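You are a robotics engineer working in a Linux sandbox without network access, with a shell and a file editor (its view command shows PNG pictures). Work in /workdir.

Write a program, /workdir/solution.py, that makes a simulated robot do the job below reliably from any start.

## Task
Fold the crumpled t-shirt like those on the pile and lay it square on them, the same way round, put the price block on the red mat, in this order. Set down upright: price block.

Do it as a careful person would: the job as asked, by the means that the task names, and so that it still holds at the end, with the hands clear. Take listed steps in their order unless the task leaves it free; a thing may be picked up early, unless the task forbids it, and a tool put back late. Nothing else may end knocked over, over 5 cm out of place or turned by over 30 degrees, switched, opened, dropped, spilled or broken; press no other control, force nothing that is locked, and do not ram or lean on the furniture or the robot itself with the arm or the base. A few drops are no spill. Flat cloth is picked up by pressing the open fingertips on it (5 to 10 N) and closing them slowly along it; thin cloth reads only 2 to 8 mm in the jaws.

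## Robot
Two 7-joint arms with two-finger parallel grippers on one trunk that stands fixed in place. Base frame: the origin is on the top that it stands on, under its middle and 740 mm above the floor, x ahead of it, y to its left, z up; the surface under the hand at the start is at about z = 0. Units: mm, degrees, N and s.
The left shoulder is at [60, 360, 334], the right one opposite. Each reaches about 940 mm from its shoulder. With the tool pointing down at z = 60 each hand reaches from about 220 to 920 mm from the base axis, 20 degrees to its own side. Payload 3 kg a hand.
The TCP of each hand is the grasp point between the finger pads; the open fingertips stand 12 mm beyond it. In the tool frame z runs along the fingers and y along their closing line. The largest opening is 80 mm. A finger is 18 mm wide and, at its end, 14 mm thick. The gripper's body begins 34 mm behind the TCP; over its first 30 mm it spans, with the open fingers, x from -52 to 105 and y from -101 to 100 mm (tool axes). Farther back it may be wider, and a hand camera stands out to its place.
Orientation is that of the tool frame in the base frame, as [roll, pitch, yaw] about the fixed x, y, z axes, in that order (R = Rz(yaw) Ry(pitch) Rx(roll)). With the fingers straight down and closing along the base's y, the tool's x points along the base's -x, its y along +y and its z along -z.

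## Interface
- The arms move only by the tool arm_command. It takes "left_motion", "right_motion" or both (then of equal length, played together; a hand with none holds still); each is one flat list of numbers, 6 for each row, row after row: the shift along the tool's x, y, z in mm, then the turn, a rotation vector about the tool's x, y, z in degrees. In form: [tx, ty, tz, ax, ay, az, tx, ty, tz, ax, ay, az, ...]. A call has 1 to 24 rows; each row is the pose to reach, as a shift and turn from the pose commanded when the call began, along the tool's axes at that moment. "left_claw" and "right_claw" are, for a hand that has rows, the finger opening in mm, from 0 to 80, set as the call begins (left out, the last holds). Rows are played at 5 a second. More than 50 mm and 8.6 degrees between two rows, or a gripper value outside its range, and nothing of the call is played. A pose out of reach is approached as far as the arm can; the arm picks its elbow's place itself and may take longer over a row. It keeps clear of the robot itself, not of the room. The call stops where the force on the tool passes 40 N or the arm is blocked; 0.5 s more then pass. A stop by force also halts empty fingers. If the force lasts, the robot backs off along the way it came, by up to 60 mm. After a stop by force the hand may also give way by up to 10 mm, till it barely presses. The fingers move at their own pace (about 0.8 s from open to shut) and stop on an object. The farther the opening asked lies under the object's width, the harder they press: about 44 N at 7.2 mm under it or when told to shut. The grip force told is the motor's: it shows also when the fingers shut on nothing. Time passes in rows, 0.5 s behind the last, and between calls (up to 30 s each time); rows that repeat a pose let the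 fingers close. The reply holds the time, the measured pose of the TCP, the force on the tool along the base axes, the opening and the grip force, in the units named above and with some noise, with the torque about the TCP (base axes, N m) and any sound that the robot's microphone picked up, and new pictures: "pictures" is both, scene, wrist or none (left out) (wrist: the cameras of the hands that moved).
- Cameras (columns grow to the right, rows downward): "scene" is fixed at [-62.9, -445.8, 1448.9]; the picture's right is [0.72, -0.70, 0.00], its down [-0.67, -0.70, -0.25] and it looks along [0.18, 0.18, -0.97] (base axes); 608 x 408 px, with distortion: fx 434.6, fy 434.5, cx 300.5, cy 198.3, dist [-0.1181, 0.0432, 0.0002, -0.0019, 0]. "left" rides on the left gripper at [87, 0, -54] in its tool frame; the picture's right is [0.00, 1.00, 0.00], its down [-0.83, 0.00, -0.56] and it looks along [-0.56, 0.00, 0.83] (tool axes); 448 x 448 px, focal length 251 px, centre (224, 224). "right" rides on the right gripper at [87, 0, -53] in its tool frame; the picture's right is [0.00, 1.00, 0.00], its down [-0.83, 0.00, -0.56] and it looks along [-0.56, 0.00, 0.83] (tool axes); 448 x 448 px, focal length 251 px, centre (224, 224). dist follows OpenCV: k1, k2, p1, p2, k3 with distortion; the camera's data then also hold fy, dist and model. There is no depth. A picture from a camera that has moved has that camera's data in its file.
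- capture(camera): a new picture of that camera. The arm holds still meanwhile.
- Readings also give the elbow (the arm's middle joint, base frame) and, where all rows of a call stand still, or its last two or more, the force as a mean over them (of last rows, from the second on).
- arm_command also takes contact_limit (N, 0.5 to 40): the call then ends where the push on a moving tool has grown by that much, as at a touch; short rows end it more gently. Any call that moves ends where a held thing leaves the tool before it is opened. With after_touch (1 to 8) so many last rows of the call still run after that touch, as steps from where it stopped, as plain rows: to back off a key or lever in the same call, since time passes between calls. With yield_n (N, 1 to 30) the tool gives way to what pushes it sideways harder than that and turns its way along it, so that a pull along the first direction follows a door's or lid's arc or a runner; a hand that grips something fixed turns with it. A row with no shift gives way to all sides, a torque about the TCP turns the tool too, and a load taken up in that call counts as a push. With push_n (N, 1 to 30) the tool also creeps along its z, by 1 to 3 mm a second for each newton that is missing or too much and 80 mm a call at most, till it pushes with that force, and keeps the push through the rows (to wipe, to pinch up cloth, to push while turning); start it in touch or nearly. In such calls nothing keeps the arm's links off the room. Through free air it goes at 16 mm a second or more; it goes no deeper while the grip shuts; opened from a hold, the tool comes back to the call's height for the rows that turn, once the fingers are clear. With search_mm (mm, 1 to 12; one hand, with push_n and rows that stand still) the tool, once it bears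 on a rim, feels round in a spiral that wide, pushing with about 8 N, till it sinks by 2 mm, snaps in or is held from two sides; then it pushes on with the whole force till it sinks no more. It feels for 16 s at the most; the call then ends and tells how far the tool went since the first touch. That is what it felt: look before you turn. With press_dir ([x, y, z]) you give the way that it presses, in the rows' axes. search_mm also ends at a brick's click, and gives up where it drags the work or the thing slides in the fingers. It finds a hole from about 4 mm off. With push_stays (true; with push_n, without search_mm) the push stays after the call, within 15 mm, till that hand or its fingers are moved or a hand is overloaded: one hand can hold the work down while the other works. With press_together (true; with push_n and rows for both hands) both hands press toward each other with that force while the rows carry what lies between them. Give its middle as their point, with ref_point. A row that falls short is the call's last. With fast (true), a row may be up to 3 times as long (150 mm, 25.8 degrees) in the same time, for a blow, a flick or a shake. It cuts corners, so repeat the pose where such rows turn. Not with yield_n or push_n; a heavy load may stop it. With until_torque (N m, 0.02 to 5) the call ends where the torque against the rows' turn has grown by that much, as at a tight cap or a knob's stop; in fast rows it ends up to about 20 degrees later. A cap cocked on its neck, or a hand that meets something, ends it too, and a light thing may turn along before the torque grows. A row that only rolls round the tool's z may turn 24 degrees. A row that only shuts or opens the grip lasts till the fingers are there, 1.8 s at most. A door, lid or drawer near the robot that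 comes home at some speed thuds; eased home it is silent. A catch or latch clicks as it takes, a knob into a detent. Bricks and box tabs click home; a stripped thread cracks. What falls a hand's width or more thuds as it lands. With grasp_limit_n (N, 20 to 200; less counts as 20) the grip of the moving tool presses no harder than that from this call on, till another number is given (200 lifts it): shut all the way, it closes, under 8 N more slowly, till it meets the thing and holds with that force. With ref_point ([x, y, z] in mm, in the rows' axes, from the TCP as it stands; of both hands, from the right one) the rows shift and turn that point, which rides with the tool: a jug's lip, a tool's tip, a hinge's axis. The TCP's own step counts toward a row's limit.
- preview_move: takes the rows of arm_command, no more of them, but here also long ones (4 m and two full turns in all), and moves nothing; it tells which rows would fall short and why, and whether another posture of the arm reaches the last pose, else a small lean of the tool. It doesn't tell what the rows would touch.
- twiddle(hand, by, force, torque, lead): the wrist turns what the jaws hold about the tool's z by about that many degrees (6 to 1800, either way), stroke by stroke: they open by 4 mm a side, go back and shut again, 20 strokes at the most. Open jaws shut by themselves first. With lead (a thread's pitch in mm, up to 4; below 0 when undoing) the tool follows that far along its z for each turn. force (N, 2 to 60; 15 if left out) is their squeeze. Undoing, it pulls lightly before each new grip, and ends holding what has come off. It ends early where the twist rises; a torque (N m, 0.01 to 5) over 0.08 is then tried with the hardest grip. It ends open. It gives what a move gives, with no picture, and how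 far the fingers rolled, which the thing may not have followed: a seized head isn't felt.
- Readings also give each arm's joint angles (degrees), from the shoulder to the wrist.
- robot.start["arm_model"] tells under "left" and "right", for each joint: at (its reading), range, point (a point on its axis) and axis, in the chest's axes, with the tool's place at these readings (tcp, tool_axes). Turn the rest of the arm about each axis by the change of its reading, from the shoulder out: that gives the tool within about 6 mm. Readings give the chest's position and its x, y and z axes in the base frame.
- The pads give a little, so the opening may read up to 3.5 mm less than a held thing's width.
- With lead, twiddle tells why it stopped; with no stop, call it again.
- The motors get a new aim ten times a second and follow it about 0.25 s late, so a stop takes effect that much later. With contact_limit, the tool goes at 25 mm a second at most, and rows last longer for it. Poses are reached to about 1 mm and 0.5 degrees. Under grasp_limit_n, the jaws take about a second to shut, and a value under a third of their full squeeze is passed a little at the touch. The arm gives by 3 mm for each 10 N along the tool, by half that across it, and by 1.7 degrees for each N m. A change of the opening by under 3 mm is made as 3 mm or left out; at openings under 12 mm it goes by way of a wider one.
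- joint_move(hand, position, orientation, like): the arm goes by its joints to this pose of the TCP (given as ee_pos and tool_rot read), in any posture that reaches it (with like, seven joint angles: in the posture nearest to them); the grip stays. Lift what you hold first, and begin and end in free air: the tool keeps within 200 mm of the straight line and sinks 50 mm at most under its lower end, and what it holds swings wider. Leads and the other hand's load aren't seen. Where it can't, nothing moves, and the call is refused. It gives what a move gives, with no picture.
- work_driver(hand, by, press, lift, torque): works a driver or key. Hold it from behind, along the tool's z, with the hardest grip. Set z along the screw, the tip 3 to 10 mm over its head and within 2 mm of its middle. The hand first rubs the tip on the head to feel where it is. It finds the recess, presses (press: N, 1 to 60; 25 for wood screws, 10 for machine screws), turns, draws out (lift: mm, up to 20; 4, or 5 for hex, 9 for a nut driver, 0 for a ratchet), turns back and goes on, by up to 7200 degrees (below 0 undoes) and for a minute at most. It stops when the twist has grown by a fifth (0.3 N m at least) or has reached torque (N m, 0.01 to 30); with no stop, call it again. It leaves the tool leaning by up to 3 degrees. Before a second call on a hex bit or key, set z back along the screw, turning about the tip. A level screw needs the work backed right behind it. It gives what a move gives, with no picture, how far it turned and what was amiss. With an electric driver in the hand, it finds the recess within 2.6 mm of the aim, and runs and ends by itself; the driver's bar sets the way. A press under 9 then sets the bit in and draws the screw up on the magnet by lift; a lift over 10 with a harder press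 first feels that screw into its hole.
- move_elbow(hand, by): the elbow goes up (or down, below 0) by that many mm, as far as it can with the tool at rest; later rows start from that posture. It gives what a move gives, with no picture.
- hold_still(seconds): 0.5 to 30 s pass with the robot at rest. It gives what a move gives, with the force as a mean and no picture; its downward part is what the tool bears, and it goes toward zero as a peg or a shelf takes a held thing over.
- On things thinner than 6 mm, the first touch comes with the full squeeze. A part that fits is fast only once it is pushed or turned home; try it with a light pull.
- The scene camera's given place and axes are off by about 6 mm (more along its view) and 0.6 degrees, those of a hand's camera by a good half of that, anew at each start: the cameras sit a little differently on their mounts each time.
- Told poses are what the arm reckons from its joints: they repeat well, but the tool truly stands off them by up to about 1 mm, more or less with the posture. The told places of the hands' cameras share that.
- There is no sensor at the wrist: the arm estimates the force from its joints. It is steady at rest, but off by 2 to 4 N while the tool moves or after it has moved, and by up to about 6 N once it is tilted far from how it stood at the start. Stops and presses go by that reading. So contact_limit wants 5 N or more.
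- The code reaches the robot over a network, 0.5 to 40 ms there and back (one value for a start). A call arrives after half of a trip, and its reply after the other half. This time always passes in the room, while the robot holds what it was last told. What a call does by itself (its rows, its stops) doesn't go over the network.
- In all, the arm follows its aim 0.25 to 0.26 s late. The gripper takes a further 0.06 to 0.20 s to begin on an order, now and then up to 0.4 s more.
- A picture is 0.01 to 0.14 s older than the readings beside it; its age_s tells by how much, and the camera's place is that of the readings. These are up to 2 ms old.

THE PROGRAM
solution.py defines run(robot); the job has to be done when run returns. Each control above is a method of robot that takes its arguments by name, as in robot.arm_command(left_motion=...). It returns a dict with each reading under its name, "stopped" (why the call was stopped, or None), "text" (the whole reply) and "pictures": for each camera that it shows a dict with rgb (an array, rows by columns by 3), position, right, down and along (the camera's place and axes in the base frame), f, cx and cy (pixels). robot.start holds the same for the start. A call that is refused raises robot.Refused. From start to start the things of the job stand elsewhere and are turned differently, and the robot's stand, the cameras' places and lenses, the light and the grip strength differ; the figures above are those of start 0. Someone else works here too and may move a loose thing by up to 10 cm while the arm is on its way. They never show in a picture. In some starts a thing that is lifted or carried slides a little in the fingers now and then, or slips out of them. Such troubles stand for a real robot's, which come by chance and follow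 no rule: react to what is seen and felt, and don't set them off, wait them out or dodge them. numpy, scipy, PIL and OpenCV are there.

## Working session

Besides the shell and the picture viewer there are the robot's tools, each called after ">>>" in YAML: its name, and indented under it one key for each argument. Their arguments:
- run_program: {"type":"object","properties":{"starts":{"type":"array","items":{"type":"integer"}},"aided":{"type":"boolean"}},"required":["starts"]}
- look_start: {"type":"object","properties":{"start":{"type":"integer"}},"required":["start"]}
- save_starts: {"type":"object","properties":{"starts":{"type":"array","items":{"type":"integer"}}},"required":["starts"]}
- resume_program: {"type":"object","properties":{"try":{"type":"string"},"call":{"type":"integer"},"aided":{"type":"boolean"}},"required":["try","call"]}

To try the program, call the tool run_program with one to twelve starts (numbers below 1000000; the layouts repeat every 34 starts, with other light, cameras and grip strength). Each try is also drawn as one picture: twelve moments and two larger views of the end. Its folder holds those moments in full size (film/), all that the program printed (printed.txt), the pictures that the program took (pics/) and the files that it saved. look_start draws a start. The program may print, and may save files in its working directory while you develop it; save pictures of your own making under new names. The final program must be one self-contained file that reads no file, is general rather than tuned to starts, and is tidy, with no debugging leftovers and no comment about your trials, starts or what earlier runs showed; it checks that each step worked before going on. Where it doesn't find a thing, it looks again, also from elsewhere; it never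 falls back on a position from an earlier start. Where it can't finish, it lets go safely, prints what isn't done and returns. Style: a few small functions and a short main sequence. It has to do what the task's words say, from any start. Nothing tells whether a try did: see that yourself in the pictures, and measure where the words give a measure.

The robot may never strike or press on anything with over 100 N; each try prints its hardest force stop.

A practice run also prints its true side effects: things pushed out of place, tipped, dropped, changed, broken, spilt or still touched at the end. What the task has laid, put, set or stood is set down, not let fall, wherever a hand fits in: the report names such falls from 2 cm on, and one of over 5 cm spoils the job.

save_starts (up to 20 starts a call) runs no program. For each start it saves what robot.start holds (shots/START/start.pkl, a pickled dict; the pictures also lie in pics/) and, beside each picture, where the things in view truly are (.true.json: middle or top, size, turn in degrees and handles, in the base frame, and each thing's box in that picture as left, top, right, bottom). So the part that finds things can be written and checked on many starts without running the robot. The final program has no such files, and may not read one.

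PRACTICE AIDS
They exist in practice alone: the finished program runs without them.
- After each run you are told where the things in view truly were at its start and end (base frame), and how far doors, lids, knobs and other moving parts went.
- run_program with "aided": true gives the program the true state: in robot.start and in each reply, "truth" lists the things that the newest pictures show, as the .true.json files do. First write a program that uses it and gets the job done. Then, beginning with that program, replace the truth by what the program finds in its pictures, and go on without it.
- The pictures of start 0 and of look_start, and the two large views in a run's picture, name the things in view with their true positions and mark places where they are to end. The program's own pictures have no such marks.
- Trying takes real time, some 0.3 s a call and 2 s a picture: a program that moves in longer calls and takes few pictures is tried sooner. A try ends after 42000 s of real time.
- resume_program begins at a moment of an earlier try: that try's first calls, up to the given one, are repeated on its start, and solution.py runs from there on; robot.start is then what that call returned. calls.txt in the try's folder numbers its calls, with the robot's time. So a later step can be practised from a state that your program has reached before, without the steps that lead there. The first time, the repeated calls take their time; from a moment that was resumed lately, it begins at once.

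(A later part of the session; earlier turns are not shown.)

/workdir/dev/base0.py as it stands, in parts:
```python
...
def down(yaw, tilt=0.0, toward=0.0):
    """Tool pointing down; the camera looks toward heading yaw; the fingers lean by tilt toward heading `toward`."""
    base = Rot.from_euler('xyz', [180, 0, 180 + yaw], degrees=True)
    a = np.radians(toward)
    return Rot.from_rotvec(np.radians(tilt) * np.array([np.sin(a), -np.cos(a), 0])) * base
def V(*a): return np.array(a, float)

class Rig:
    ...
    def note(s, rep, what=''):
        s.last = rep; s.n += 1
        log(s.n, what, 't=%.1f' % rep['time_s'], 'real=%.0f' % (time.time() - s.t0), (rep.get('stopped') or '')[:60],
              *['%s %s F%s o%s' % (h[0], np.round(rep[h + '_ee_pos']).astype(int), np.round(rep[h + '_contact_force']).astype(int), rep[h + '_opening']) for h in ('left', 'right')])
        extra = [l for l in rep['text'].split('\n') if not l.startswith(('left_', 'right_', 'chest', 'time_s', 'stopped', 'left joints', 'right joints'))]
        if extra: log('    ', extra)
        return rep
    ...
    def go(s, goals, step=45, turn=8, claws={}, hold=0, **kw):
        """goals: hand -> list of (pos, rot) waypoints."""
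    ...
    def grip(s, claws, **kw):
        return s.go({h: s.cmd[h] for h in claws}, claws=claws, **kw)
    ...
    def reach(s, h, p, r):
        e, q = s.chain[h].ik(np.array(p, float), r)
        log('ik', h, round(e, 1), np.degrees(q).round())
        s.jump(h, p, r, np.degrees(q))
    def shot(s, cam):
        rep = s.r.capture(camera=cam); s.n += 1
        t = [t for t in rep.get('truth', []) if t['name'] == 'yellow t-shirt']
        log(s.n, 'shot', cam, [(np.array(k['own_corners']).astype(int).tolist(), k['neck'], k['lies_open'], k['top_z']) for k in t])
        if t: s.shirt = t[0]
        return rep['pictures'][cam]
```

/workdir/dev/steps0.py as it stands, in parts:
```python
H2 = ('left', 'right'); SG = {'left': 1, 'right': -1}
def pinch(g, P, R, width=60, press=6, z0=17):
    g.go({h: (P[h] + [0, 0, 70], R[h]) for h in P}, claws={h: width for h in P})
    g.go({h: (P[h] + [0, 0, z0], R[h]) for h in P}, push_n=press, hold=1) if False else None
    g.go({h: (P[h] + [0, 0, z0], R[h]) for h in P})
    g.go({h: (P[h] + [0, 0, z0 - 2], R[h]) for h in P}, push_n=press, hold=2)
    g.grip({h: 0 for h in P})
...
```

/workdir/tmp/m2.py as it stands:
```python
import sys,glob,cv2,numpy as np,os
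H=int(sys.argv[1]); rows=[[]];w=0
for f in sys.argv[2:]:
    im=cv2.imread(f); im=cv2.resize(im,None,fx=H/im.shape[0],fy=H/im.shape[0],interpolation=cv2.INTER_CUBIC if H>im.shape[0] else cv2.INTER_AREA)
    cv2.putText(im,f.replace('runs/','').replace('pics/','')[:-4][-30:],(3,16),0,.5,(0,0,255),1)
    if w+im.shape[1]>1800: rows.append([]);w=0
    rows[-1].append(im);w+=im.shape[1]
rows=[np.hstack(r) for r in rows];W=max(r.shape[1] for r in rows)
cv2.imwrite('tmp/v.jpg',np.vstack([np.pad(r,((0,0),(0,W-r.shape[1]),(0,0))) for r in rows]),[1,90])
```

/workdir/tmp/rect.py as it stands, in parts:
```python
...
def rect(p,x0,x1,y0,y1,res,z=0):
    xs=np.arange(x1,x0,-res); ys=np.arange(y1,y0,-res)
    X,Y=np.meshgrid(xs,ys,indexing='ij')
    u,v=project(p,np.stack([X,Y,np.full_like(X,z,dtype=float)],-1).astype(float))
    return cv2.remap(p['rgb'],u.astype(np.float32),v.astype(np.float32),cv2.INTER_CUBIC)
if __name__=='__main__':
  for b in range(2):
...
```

View /workdir/tmp/v.jpg

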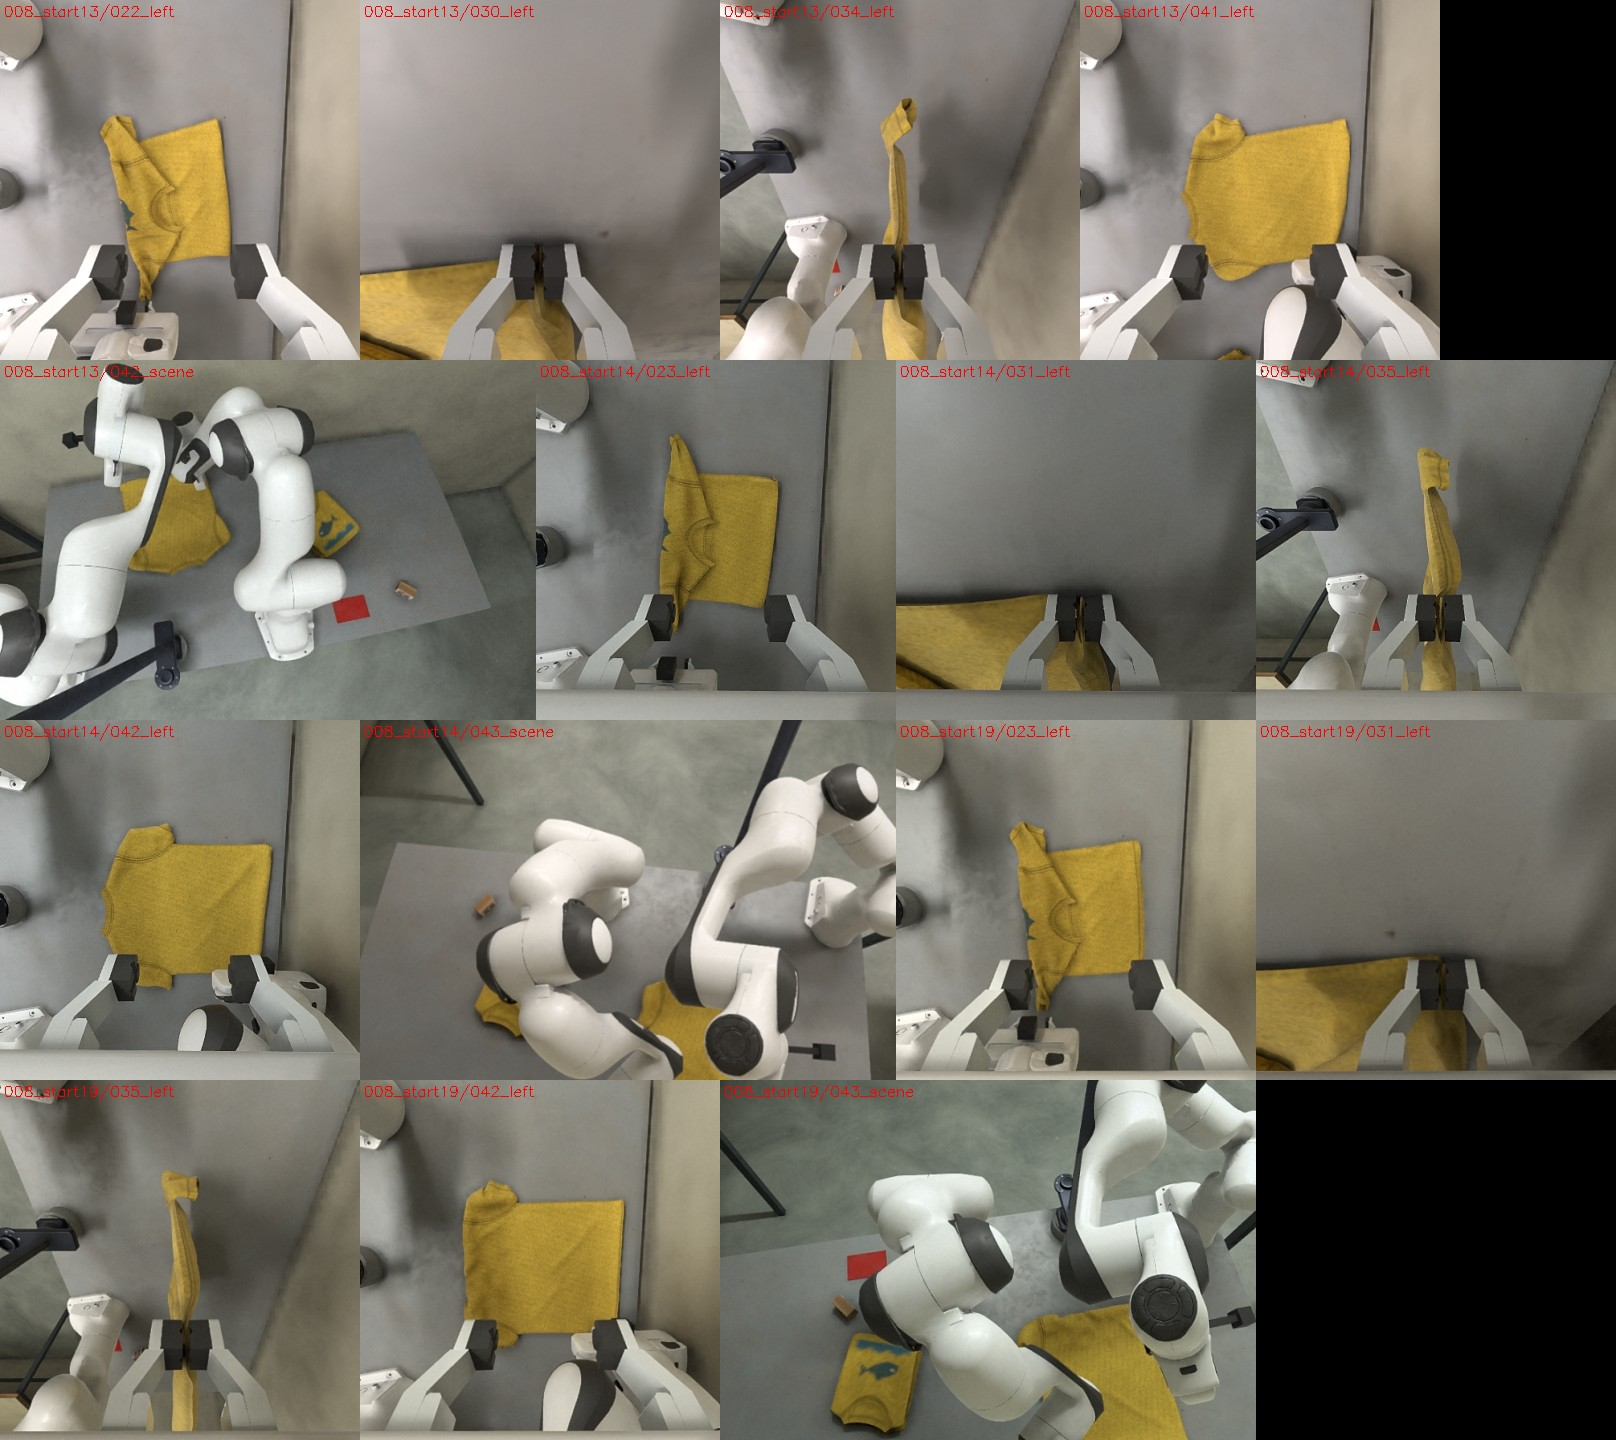

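```bash
cd /workdir; cat > tmp/rv.py <<'E'
import sys; sys.path.insert(0,'tmp')
from rect import *
def load(f):
    p=json.load(open(f[:-4]+'.json')); p={k:np.array(v) if isinstance(v,list) else v for k,v in p.items()}
    p['rgb']=cv2.imread(f); return p
if __name__=='__main__':
    x0,x1,y0,y1,res,z=map(float,sys.argv[1].split(','))
    rows=[[]];w=0
    for f in sys.argv[2:]:
        im=rect(load(f),x0,x1,y0,y1,res,z)
        for x in range(int(np.ceil(x0/100))*100,int(x1),100): cv2.line(im,(0,int((x1-x)/res)),(8,int((x1-x)/res)),(0,0,255),1); cv2.putText(im,str(x),(10,int((x1-x)/res)+4),0,.35,(0,0,255))
        for y in range(int(np.ceil(y0/100))*100,int(y1),100): cv2.line(im,(int((y1-y)/res),len(im)-8),(int((y1-y)/res),len(im)),(0,0,255),1); cv2.putText(im,str(y),(int((y1-y)/res)-8,len(im)-10),0,.35,(0,0,255))
        cv2.putText(im,f.replace('runs/','').replace('pics/','')[:-4][-30:],(40,14),0,.5,(255,255,255),1)
        if w+im.shape[1]>1900: rows.append([]);w=0
        rows[-1].append(im);w+=im.shape[1]
    rows=[np.hstack(r) for r in rows];W=max(r.shape[1] for r in rows)
    cv2.imwrite('tmp/v.jpg',np.vstack([np.pad(r,((0,0),(0,W-r.shape[1]),(0,0))) for r in rows]),[1,90])
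E
python3 tmp/rv.py 180,700,-300,300,1,3 runs/008_start13/pics/022_left.png runs/008_start14/pics/023_left.png runs/008_start19/pics/023_left.png runs/008_start13/pics/041_left.png runs/008_start14/pics/042_left.png runs/008_start19/pics/042_left.png
```

```text
(no output)
```

View /workdir/tmp/v.jpg

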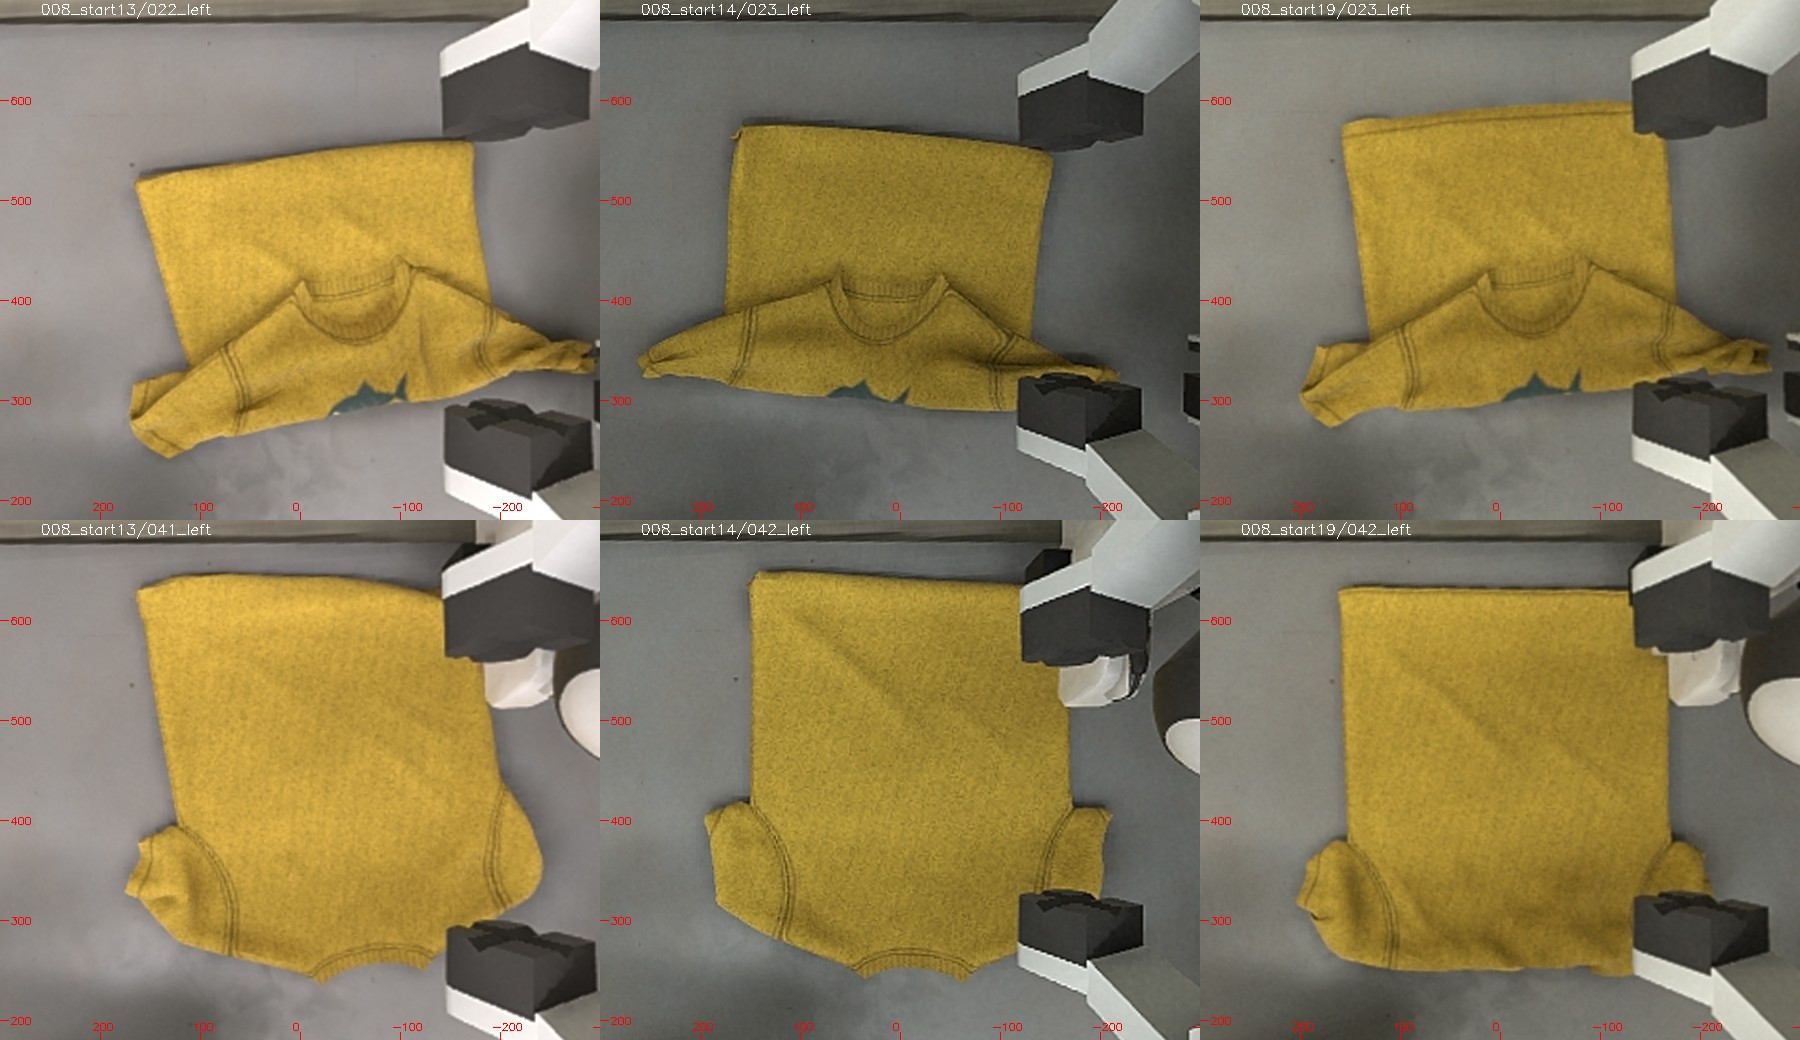

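```bash
cd /workdir; cat >> dev/steps0.py <<'E'
def arc(a, b, z0, z1, lift, n=6):
    return [a + (b - a) * (1 - np.cos(t)) / 2 + V(0, 0, z0 + (z1 - z0) * t / np.pi + lift * np.sin(t)) for t in np.linspace(0, np.pi, n + 1)[1:]]
def fold(g, A, B, R, lift, z1=24, n=6, width=50, z0=17):
    pinch(g, A, R, width, z0=z0)
    g.go({h: [(p, None) for p in arc(A[h], B[h], 15, z1, lift, n)] for h in A})
    g.grip({h: 30 for h in A})
    g.go({h: (g.cmd[h][0] + [0, 0, 90], None) for h in A})
def park(g, h):
    g.reach(h, V(380, SG[h] * 480, 330), down(-SG[h] * 60))
def view(g, h, at, z=330):
    g.reach(h, V(at[0], at[1] - SG[h] * 20, z), down(-SG[h] * 90, 22, SG[h] * 90))
    return g.shot(h)
E
cat > dev/e1.py <<'E'
def run(robot):
    g = Rig(robot)
    g.go({'right': (V(560, -170, 150), None)})
    # left side
    A = {'left': V(350, 178, 0), 'right': V(605, 138, 0)}; B = {'left': V(350, -4, 0), 'right': V(605, 36, 0)}
    R = {'left': down(0), 'right': down(0)}
    g.reach('left', A['left'] + [0, 0, 120], R['left']); g.reach('right', A['right'] + [0, 0, 120], R['right'])
    fold(g, A, B, R, 50)
    park(g, 'right'); view(g, 'left', (430, 0)); park(g, 'left')
    A = {'right': V(350, -188, 0), 'left': V(600, -153, 0)}; B = {'right': V(350, -14, 0), 'left': V(600, -49, 0)}
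    g.reach('right', A['right'] + [0, 0, 120], R['left']); g.reach('left', A['left'] + [0, 0, 120], R['right'])
    fold(g, A, B, R, 50, z1=28)
    park(g, 'right'); view(g, 'left', (430, 0))
E
cat dev/kin.py dev/model.py dev/base0.py dev/steps0.py dev/e1.py > solution.py
```

```text
(no output)
```

>>> resume_program:
  try: "runs/008_start14"
  call: 35
  aided: true

```text
start 14: the program ran to its end; ended at 109 s after 26 calls; force stops 4, the hardest at 266 N; side effects: none; picture: runs/009_start14/film.png
truly, at the start (base frame, mm): yellow t-shirt middle [204.0, -81.0, 28.0], its own corners (two of the hem, then the upper outer ends) [[138.0, -74.0, 2.0], [182.0, -155.0, 2.0], [217.0, -176.0, 1.0], [146.0, -7.0, 1.0]], the middle of its top edge [305.0, -83.0, 2.0], 20% lying open; price block middle [116.0, -693.0, 17.0], turned 145.0 degrees; red mat top [25.0, -575.0, 3.0], turned -90.0 degrees; folded yellow t-shirt middle [352.0, -546.0, 31.0], turned -106.0 degrees
truly, at the end (base frame, mm): yellow t-shirt middle [446.0, -18.0, 10.0], its own corners (two of the hem, then the upper outer ends) [[602.0, 16.0, 46.0], [600.0, -103.0, 26.0], [361.0, -48.0, 21.0], [332.0, 7.0, 15.0]], the middle of its top edge [251.0, -23.0, 2.0], 45% lying open; red mat top [25.0, -575.0, 3.0], turned -90.0 degrees; folded yellow t-shirt middle [352.0, -546.0, 31.0], turned -106.0 degrees; folded yellow t-shirt middle [362.0, -545.0, 10.0], turned -109.0 degrees
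```

```bash
cd /workdir; cat runs/009_start14/log.txt | cut -c1-200; ls runs/009_start14/pics | tail -5; python3 tmp/rv.py 180,700,-300,300,0.8,8 $(ls runs/009_start14/pics/*left.png | tail -2)
```

```text
1 cmd t=62.1 real=8  l [430  20 399] F[-1  0 -3] o50.0 r [ 560 -170  151] F[ 1 -1 -2] o49.4
     ['stops so far: 2, the hardest at 266 N']
ik left 0.0 [ 32.  -7.   0. 167.   0.  21.  32.]
2 jump t=66.1 real=12  l [350 178 120] F[ 0  0 -1] o50.0 r [ 560 -170  150] F[ 1  0 -2] o49.4
     ['stops so far: 2, the hardest at 266 N']
ik right 0.0 [42. 48. -0. 78.  0. 54. 42.]
3 jump t=68.0 real=15 stopped (right hand): the force on the tool passed its limit l [350 178 120] F[ 0  0 -1] o50.0 r [620 -43 136] F[1 1 0] o49.4
     ['stops so far: 3, the hardest at 266 N']
4 cmd t=69.9 real=17  l [351 178  70] F[0 1 1] o50.0 r [603 138  69] F[ 0  1 -2] o49.4
     ['stops so far: 3, the hardest at 266 N']
5 cmd t=71.0 real=22  l [350 177  17] F[0 0 2] o49.7 r [604 138  15] F[0 1 0] o49.4
     ['stops so far: 3, the hardest at 266 N']
6 cmd t=72.1 real=33  l [350 178  16] F[0 0 6] o49.7 r [604 138  14] F[ 0 -1  7] o49.7
     ['stops so far: 3, the hardest at 266 N']
7 cmd t=73.9 real=54  l [350 178  16] F[-1 -2  6] o3.8 r [605 138  14] F[ 1 -1  8] o3.2
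     ['stops so far: 3, the hardest at 266 N']
8 cmd t=76.0 real=76  l [350  -4  22] F[-1  1  0] o3.5 r [604  35  20] F[-1  0  1] o3.2
     ['stops so far: 3, the hardest at 266 N']
9 cmd t=77.1 real=89  l [350  -3  22] F[-1  0  0] o29.7 r [604  35  20] F[0 0 0] o30.0
     ['stops so far: 3, the hardest at 266 N']
10 cmd t=78.2 real=99  l [350  -4 112] F[ 0  0 -1] o29.7 r [604  34 109] F[ 0  1 -1] o30.2
     ['stops so far: 3, the hardest at 266 N']
ik right 0.0 [-21. -37.   0. 154.   0.  63. -81.]
11 jump t=81.8 real=108  l [350  -4 112] F[ 0  0 -1] o29.7 r [ 379 -480  330] F[ 1  0 -1] o30.2
     ['stops so far: 3, the hardest at 266 N']
ik left 0.0 [ 51.   7.  -0. 108. -14.  83. -35.]
12 jump t=84.6 real=112  l [430 -20 330] F[ 1  1 -2] o29.7 r [ 380 -480  330] F[ 1  0 -1] o30.2
     ['stops so far: 3, the hardest at 266 N']
13 shot left [([[600, 39, 47], [624, -140, 1], [362, -155, 1], [337, 22, 19]], [250.0, -2.0, 2.0], 0.64, 50.0)]
ik left 0.0 [-21. -37.   0. 154.   0.  63. -81.]
14 jump t=87.5 real=116  l [380 480 330] F[-1 -1  0] o29.7 r [ 380 -480  330] F[ 1  1 -1] o30.2
     ['stops so far: 3, the hardest at 266 N']
ik right 0.0 [ 31.  -8.   0. 168.  -0.  20.  31.]
15 jump t=90.9 real=120  l [380 480 330] F[ 0 -1  0] o29.7 r [ 350 -188  120] F[ 1  1 -1] o30.2
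     ['stops so far: 3, the hardest at 266 N']
ik left 0.0 [44. 49. -0. 75.  0. 55. 43.]
16 jump t=93.4 real=124 stopped (left hand): the force on the tool passed its limit  l [634 212 299] F[ 0 -1 -1] o29.7 r [ 350 -188  120] F[ 0  1 -1] o30.2
     ['stops so far: 4, the hardest at 266 N']
17 cmd t=95.9 real=127  l [ 598 -152   70] F[-1  0 -1] o49.7 r [ 350 -188   70] F[ 0  0 -1] o50.2
     ['stops so far: 4, the hardest at 266 N']
18 cmd t=96.8 real=131  l [ 598 -152   17] F[0 0 0] o49.7 r [ 350 -188   17] F[1 0 1] o50.2
     ['stops so far: 4, the hardest at 266 N']
19 cmd t=97.9 real=142  l [ 598 -152   15] F[-1  0  7] o50.0 r [ 350 -188   16] F[0 0 5] o50.0
     ['stops so far: 4, the hardest at 266 N']
20 cmd t=99.2 real=157  l [ 599 -152   15] F[0 0 5] o2.4 r [ 351 -187   16] F[0 3 6] o3.8
     ['stops so far: 4, the hardest at 266 N']
21 cmd t=101.1 real=180  l [600 -48  24] F[-1  0  0] o2.4 r [350 -14  26] F[-1  0  0] o3.8
     ['stops so far: 4, the hardest at 266 N']
22 cmd t=102.2 real=193  l [600 -48  24] F[-1  0  0] o30.5 r [350 -15  25] F[ 0  2 -1] o29.7
     ['stops so far: 4, the hardest at 266 N']
23 cmd t=103.1 real=203  l [599 -48 114] F[ 0 -1 -2] o30.5 r [349 -14 115] F[1 0 0] o29.7
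     ['stops so far: 4, the hardest at 266 N']
ik right 0.0 [-21. -37.   0. 154.   0.  63. -81.]
24 jump t=106.9 real=211  l [600 -48 114] F[ 0  0 -2] o30.5 r [ 379 -480  330] F[ 1  0 -2] o29.7
     ['stops so far: 4, the hardest at 266 N']
ik left 0.0 [ 51.   7.  -0. 108. -14.  83. -35.]
25 jump t=109.4 real=214  l [430 -20 330] F[ 1  0 -3] o30.5 r [ 380 -480  330] F[ 0  0 -1] o29.7
     ['stops so far: 4, the hardest at 266 N']
26 shot left [([[602, 16, 46], [600, -103, 26], [361, -48, 21], [332, 7, 15]], [251.0, -23.0, 2.0], 0.45, 50.0)]
045_scene.png
062_left.json
062_left.png
079_left.json
079_left.png
```

View /workdir/tmp/v.jpg

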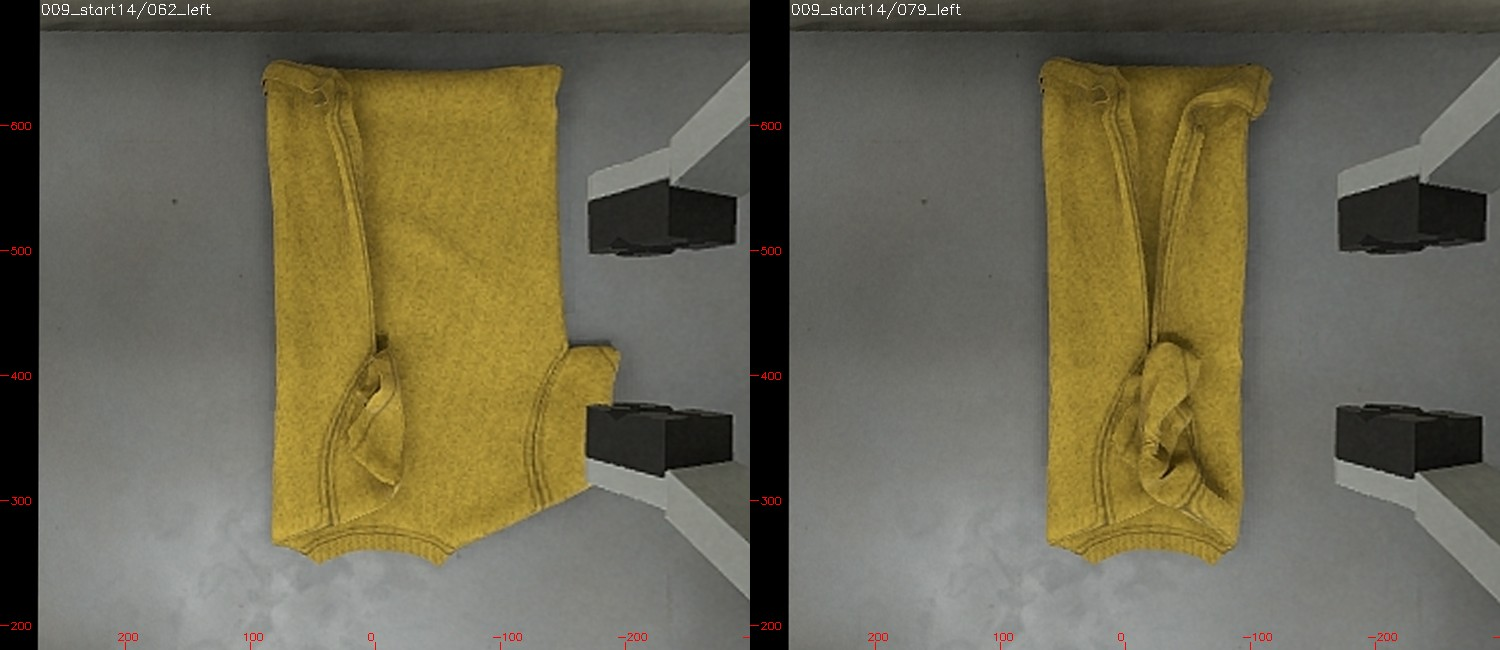

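```bash
cd /workdir; sed -i "s/'left joints', 'right joints'/'left joints', 'right joints', 'stops so far'/; s/        log('ik', h, round(e, 1), np.degrees(q).round())/        if e > 1: log('ik', h, round(e, 1), np.degrees(q).round())/" dev/base0.py
cat > dev/e1.py <<'E'
def run(robot):
    g = Rig(robot)
    R = {'left': down(-90), 'right': down(90)}
    A = {'left': V(280, 45, 0), 'right': V(280, -79, 0)}
    g.go({'left': (V(350, 150, 200), R['left'])})
    g.reach('right', A['right'] + [30, -50, 150], R['right'])
    pinch(g, A, R, 50, z0=19)
    g.go({h: (A[h] + [-95, 0, 20], None) for h in H2})
    g.grip({h: 30 for h in A})
    g.go({h: (g.cmd[h][0] + [0, 0, 90], None) for h in A})
    A = {'left': V(535, 45, 0), 'right': V(535, -79, 0)}; B = {'left': V(262, 45, 0), 'right': V(262, -79, 0)}
    g.go({h: (A[h] + [0, 0, 120], None) for h in A})
    fold(g, A, B, R, 95, z1=36, n=8, z0=24)
    g.go({'left': (V(380, 400, 330), None)})
    view(g, 'right', (300, 0), 250)
    A = {'right': V(378, -17, 0)}
    g.go({'right': (A['right'] + [0, 0, 120], R['right'])})
    pinch(g, A, R, 60, z0=25)
    g.shot('right')
    g.go({'right': [(V(330, -17, 130), None), (V(260, -17, 260), None), (V(260, -17, 320), None)]}, step=35)
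    g.reach('left', V(500, 150, 230), down(-135, 40, -135)); g.shot('left')
    g.shot('right'); g.shot('scene')
    u = V(np.cos(np.radians(-16)), np.sin(np.radians(-16)), 0); c = V(352, -546, 42)
    r = down(74); r2 = down(74, 12, 140)
    g.go({'right': [(V(400, -250, 320), r), (c + u * 135 + [0, 0, 275], r)]}, step=35, hold=3)
    g.shot('scene')
    g.go({'right': [(c + u * 105 + [0, 0, 225], r), (c + u * 50 + [0, 0, 140], r), (c - u * 30 + [0, 0, 75], r), (c - u * 100 + [0, 0, 30], r2)]}, step=25)
    g.grip({'right': 45})
    g.go({'right': (g.cmd['right'][0] + [10, -10, 100], None)})
    g.go({'right': (c + [0, 0, 250], down(74, 22, -106))}); g.shot('right')
    g.go({'right': (c + [20, -150, 80], down(74, 20, 74))}); g.shot('right')
E
cat dev/kin.py dev/model.py dev/base0.py dev/steps0.py dev/e1.py > solution.py
```

```text
(no output)
```

>>> resume_program:
  try: "runs/009_start14"
  call: 61
  aided: true

```text
start 14: the program ran to its end; ended at 173 s after 40 calls; force stops 2, the hardest at 168 N; side effects: none; picture: runs/010_start14/film.png
truly, at the start (base frame, mm): yellow t-shirt middle [204.0, -81.0, 28.0], its own corners (two of the hem, then the upper outer ends) [[138.0, -74.0, 2.0], [182.0, -155.0, 2.0], [217.0, -176.0, 1.0], [146.0, -7.0, 1.0]], the middle of its top edge [305.0, -83.0, 2.0], 20% lying open; price block middle [116.0, -693.0, 17.0], turned 145.0 degrees; red mat top [25.0, -575.0, 3.0], turned -90.0 degrees; folded yellow t-shirt middle [352.0, -546.0, 31.0], turned -106.0 degrees
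truly, at the end (base frame, mm): yellow t-shirt middle [340.0, -542.0, 61.0], its own corners (two of the hem, then the upper outer ends) [[407.0, -462.0, 47.0], [373.0, -600.0, 47.0], [462.0, -627.0, 17.0], [419.0, -503.0, 43.0]], the middle of its top edge [407.0, -569.0, 45.0], 26% lying open; price block middle [116.0, -693.0, 17.0], turned 145.0 degrees; red mat top [25.0, -575.0, 3.0], turned -90.0 degrees; folded yellow t-shirt middle [352.0, -546.0, 31.0], turned -106.0 degrees; folded yellow t-shirt middle [362.0, -545.0, 10.0], turned -109.0 degrees
```

```bash
cd /workdir; tail -3 runs/009_start14/calls.txt; cat runs/010_start14/log.txt | cut -c1-200; python3 tmp/m2.py 448 $(ls runs/010_start14/pics/*.png | tail -9)
```

```text
59 106.9 s joint_move
60 109.4 s joint_move
61 109.4 s capture
1 cmd t=110.3 real=3  l [349 150 200] F[ 1  0 -1] o30.0 r [ 380 -480  330] F[ 0  2 -1] o30.2
2 jump t=112.8 real=6  l [349 149 200] F[ 1  0 -1] o30.0 r [ 310 -130  150] F[ 2  0 -1] o30.2
3 cmd t=114.3 real=8  l [279  44  70] F[ 0  0 -2] o50.0 r [279 -78  70] F[ 1  0 -1] o50.2
4 cmd t=115.2 real=15  l [279  44  20] F[-1  0 -1] o50.0 r [280 -78  20] F[0 1 1] o50.2
5 cmd t=116.3 real=30  l [279  44  17] F[-1  1  6] o50.0 r [280 -79  17] F[1 1 4] o50.2
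6 cmd t=118.6 real=62  l [280  43  17] F[1 1 6] o2.7 r [280 -78  17] F[0 2 4] o4.3
7 cmd t=119.8 real=76  l [185  46  19] F[ 1  0 -1] o2.7 r [184 -79  19] F[1 0 1] o4.1
8 cmd t=120.9 real=91  l [185  46  19] F[ 1  0 -1] o29.7 r [184 -79  19] F[0 0 0] o30.0
9 cmd t=121.8 real=103  l [185  46 108] F[ 0  0 -3] o29.7 r [185 -79 108] F[ 0  2 -1] o30.0
10 cmd t=126.0 real=111  l [535  44 114] F[ 0  0 -1] o29.7 r [534 -79 116] F[ 0 -1  0] o30.0
11 cmd t=127.7 real=115  l [535  46  64] F[-2 -1 -1] o49.7 r [535 -80  67] F[ 0 -1 -1] o50.2
12 cmd t=128.7 real=123  l [534  45  19] F[1 0 1] o49.7 r [535 -80  21] F[0 1 0] o50.2
13 cmd t=129.8 real=135  l [535  45  17] F[0 0 5] o49.7 r [535 -80  16] F[-1  0  6] o50.2
14 cmd t=135.3 real=200  l [535  44  17] F[ 1 -1  4] o5.1 r [535 -80  16] F[0 0 6] o4.6
15 cmd t=138.2 real=235  l [262  45  34] F[ 0 -1  3] o4.9 r [261 -80  31] F[ 0 -1  0] o4.3
16 cmd t=139.2 real=248  l [262  45  33] F[0 0 1] o29.7 r [260 -80  31] F[ 0 -1 -1] o30.2
17 cmd t=140.4 real=263  l [261  44 123] F[ 2  0 -1] o30.0 r [260 -80 121] F[ 1 -1 -2] o30.2
18 cmd t=142.9 real=267  l [378 398 329] F[ 0 -2 -2] o30.0 r [260 -80 121] F[ 0  0 -1] o30.2
19 jump t=144.9 real=269  l [379 399 329] F[ 0 -1 -2] o30.0 r [299  20 250] F[ 0  0 -1] o30.2
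20 shot right [([[288, 125, 3], [254, -131, 5], [269, -48, 14], [251, 45, 14]], [182.0, 5.0, 2.0], 0.28, 58.0)]
21 cmd t=146.2 real=271  l [379 398 329] F[ 0 -1 -2] o30.0 r [378 -18 120] F[-1  2 -1] o30.2
22 cmd t=147.1 real=275  l [378 399 329] F[ 0 -1 -2] o30.0 r [379 -18  70] F[ 0  0 -1] o60.2
23 cmd t=147.8 real=284  l [378 398 329] F[ 0 -1 -2] o30.0 r [379 -16  27] F[-1  0  4] o60.5
24 cmd t=148.9 real=299  l [379 399 329] F[ 0 -1 -2] o30.0 r [379 -16  26] F[0 1 6] o60.5
25 cmd t=151.5 real=387  l [379 399 329] F[ 0 -1 -1] o30.0 r [379 -16  26] F[-1  0  6] o10.5
26 shot right [([[300, 124, 3], [265, -128, 5], [284, -46, 15], [266, 47, 14]], [196.0, 10.0, 2.0], 0.27, 63.0)]
27 cmd t=154.4 real=498  l [379 399 329] F[ 0 -1 -1] o30.0 r [259 -18 318] F[ 0  0 -2] o10.0
28 jump t=156.6 real=611  l [500 150 231] F[0 0 1] o30.0 r [259 -18 317] F[ 0  0 -2] o10.0
29 shot left [([[258, 81, 162], [242, -68, 130], [299, -62, 52], [244, 35, 129]], [234.0, -14.0, 97.0], 0.12, 327.0)]
30 shot right [([[258, 81, 162], [242, -68, 130], [299, -62, 52], [244, 35, 129]], [234.0, -14.0, 97.0], 0.12, 327.0)]
31 shot scene [([[258, 81, 162], [242, -68, 130], [299, -62, 52], [244, 35, 129]], [234.0, -14.0, 97.0], 0.12, 327.0)]
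32 cmd t=161.4 real=992  l [500 150 230] F[1 0 1] o30.0 r [ 481 -583  315] F[ 1  0 -1] o9.7
33 shot scene [([[507, -493, 156], [452, -631, 128], [502, -644, 51], [487, -534, 124]], [466.0, -580.0, 94.0], 0.12, 325.0)]
34 cmd t=165.3 real=1428  l [500 150 230] F[0 0 1] o30.0 r [ 257 -521   72] F[ 6 -1  8] o10.0
35 cmd t=167.1 real=1539  l [500 150 230] F[0 0 1] o30.0 r [ 258 -521   73] F[-1  1  1] o44.3
36 cmd t=168.2 real=1588  l [500 150 230] F[0 0 0] o30.0 r [ 265 -529  171] F[ 1  0 -2] o44.8
37 cmd t=170.3 real=1606  l [500 150 230] F[ 0 -1  0] o30.0 r [ 352 -547  290] F[-1  0 -1] o44.8
38 shot right [([[407, -462, 47], [373, -600, 47], [462, -627, 17], [419, -503, 43]], [407.0, -569.0, 45.0], 0.26, 98.0)]
39 cmd t=173.3 real=1617  l [500 150 230] F[ 0 -1  0] o30.0 r [ 373 -696  121] F[ 1  0 -1] o44.8
40 shot right [([[407, -462, 47], [373, -600, 47], [462, -627, 17], [419, -503, 43]], [407.0, -569.0, 45.0], 0.26, 98.0)]
```

View /workdir/tmp/v.jpg

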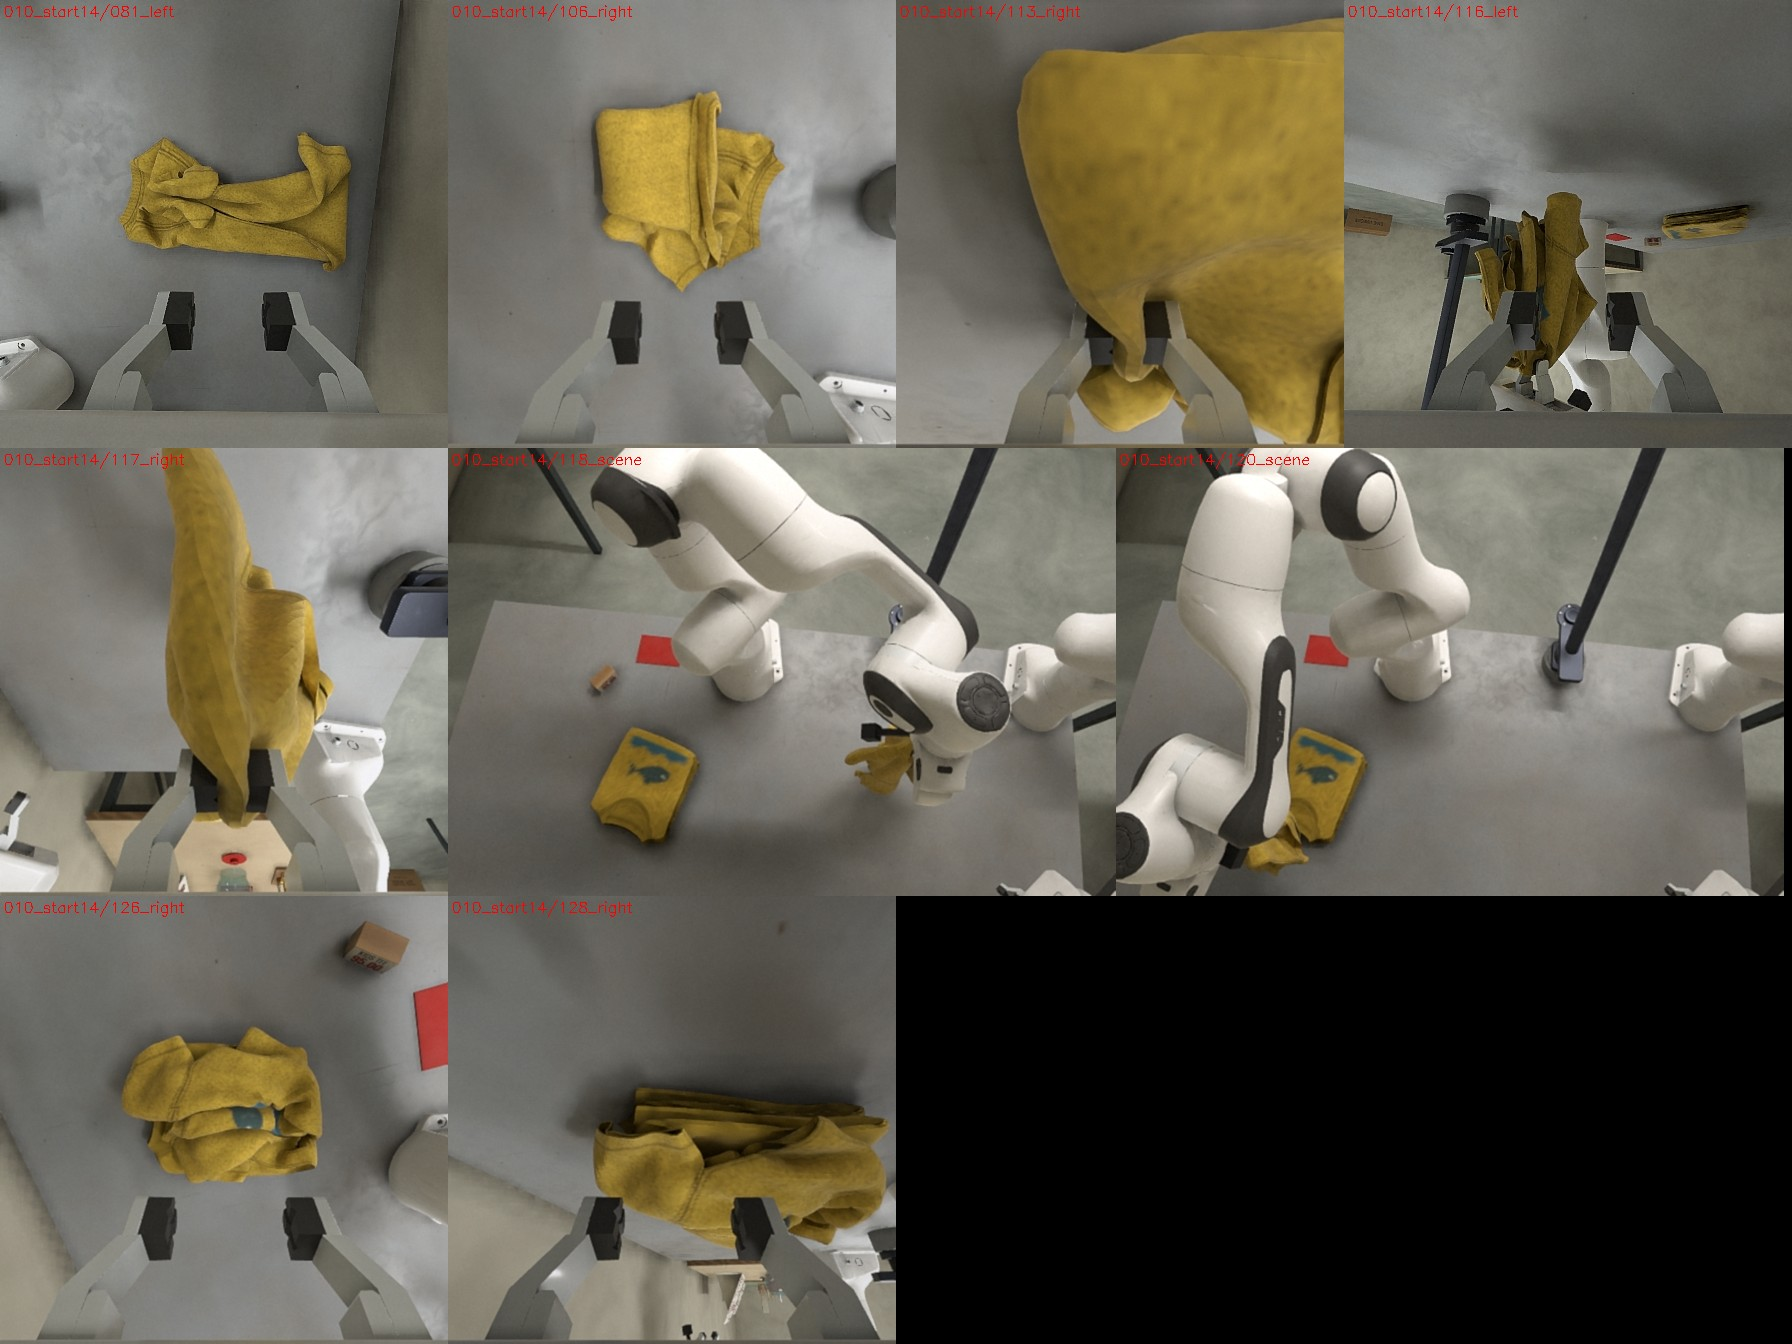

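```bash
cd /workdir; cat > dev/steps0.py <<'E'
H2 = ('left', 'right'); SG = {'left': 1, 'right': -1}
def lean(h, p, yaw):
    d = V(60, SG[h] * 360) - p[:2]; r = np.linalg.norm(d)
    rmin = 300 - 0.15 * max(0, p[2] - 50)
    return down(yaw, max(0, min(35, (rmin - r) / 3.3)), np.degrees(np.arctan2(d[1], d[0])))
def pinch(g, P, R, width=60, press=6, z0=17):
    g.go({h: [(P[h] + [0, 0, 60], R[h]), (P[h] + [0, 0, z0], R[h])] for h in P}, claws={h: width for h in P})
    if press: g.go({h: (P[h] + [0, 0, z0 - 1.5], R[h]) for h in P}, push_n=press, hold=1)
    g.grip({h: 0 for h in P})
def arc(a, b, z0, z1, lift, n=6):
    return [a + (b - a) * (1 - np.cos(t)) / 2 + V(0, 0, z0 + (z1 - z0) * t / np.pi + lift * np.sin(t)) for t in np.linspace(0, np.pi, n + 1)[1:]]
def park(g, h):
    g.reach(h, V(330, SG[h] * 560, 330), down(-SG[h] * 30))
def view(g, h, at, z=400):
    g.go({h: (V(at[0], at[1] + SG[h] * 10, z), down(-SG[h] * 90, 21, SG[h] * 90))})
    return g.shot(h)
def view2(g, x=400, z=400):
    g.go({'left': (V(x, 0, z), down(-90, 30, 90)), 'right': (V(400, -400, 330), down(90))})
    return g.shot('left')
def open_by_sleeves(g, robot):
    t = [t for t in robot.start['truth'] if t['name'] == 'yellow t-shirt'][0]
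    c = V(*t['centre'][:2], 0)
    h = 'left' if c[1] < 0 else 'right'; sg = SG[h]
    o = 'right' if h == 'left' else 'left'
    g.reach(o, [380, -sg * 380, 250], down(sg * 90))
    g.reach(h, c + [0, 0, 150], down(-sg * 90))
    g.go({h: (c + [0, 0, 30], None)})
    g.grip({h: 0})
    g.go({h: [(c + [0, 0, 36], None), (V(400, 0, 36), None)]}, step=45)
    g.go({h: [g.cmd[h], g.cmd[h], (V(400, 0, 130), None), (V(400, sg * 100, 130), None)]}, claws={h: 80})
    g.shot(h); t = g.shirt
    z = lambda p: complex(p[0], p[1])
    a, b = z(t['own_corners'][2]), z(t['own_corners'][3])
    A, B = complex(137, -206), complex(145, -22)
    T = lambda w: a + (w - A) * (b - a) / (B - A)
    pts = sorted([T(complex(120, -8)), T(complex(128, -212))], key=lambda w: -w.imag)
    yaw = np.degrees(np.angle(pts[1] - pts[0]))
    P = {'left': V(pts[0].real, pts[0].imag, 0), 'right': V(pts[1].real, pts[1].imag, 0)}
    R = {'left': down(yaw), 'right': down(yaw + 180)}
    g.go({h: (P[h] + [0, 0, 120], R[h]) for h in P}, claws={h: 60 for h in P})
    pinch(g, P, R)
    g.go({h: [(P[h] + [0, 0, 150], None), (V(480, SG[h] * 200, 420), down(-SG[h] * 90)), (V(575, SG[h] * 253, 330), None)] for h in H2}, hold=2)
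def lay(g, w, way, **kw):
    g.go({h: [(V(x, SG[h] * w, z), lean(h, V(x, SG[h] * w, z), -SG[h] * 90)) for x, z in way] for h in H2}, **kw)
def release(g, out=15, width=60, hands=H2):
    g.go({h: [g.cmd[h]] * 3 + [(g.cmd[h][0] + [0, SG[h] * out, 10], None), (g.cmd[h][0] + [0, SG[h] * out, 110], None)] for h in hands}, claws={h: width for h in hands})
E
cat > dev/e1.py <<'E'
def run(robot):
    g = Rig(robot)
    k = {235: 0, 249: 1, 204: 2, 201: 3, 238: 4, 181: 5}[int([t for t in robot.start['truth'] if t['name'] == 'yellow t-shirt'][0]['centre'][0])]
    open_by_sleeves(g, robot)
    lay(g, 253, [(560, 305), (520, 265), (340, 60), (285, 22)])
    release(g)
    view2(g)
    R = {h: down(-SG[h] * 90) for h in H2}
    neck = V(*g.shirt['neck'][:2], 0)
    if k < 2:
        hem = sorted([V(*c[:2], 0) for c in g.shirt['own_corners'][:2]], key=lambda p: -p[1])
        u = (hem[0] - hem[1]) / np.linalg.norm(hem[0] - hem[1]); n = V(-u[1], u[0], 0)
        G = {'left': hem[0] - u * 6 + n * 3, 'right': hem[1] + u * 6 + n * 3}
        g.go({h: (G[h] + [0, 0, 120], R[h]) for h in H2})
        pinch(g, G, R, 36)
        w = np.linalg.norm(G['left'] - G['right']) / 2 + 2
        lay(g, w, [(480, 170), (300, 440), (200, 450)], hold=3)
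        g.shot('left'); g.shot('right')
        if k == 0: lay(g, w, [(225, 420), (270, 375), (520, 70), (580, 22)], step=35)
        else: lay(g, w, [(300, 360), (520, 90), (580, 25)], step=110, fast=True)
        release(g, 5, 40)
    else:
        if k in (2, 3):
            G = {'left': neck + [-30, 0, 0]}; R = {'left': R['left']}; width = 50
        else:
            G = {h: neck + [[-8, -28][k - 4], SG[h] * 68, 0] for h in H2}; width = 36
            if k == 4: R = {h: down(-SG[h] * 90, 6, 0) for h in H2}
        g.go({h: (G[h] + [0, 0, 120], R[h]) for h in G})
        pinch(g, G, R, width, press=[0, 5, 0, 0][k - 2], z0=[18.5, 18, 19.5, 17.5][k - 2])
        for h in G: g.shot(h)
        d = G['left'][0] - 280
        g.go({h: [(p, None) for p in arc(G[h], G[h] - [2 * d - 10, 0, 0], 18, 22, d * 0.75)] for h in G})
        for h in G: g.shot(h)
        release(g, 0, 50, list(G))
    view2(g, 380)
E
cat dev/kin.py dev/model.py dev/base0.py dev/steps0.py dev/e1.py > solution.py
```

```text
(no output)
```

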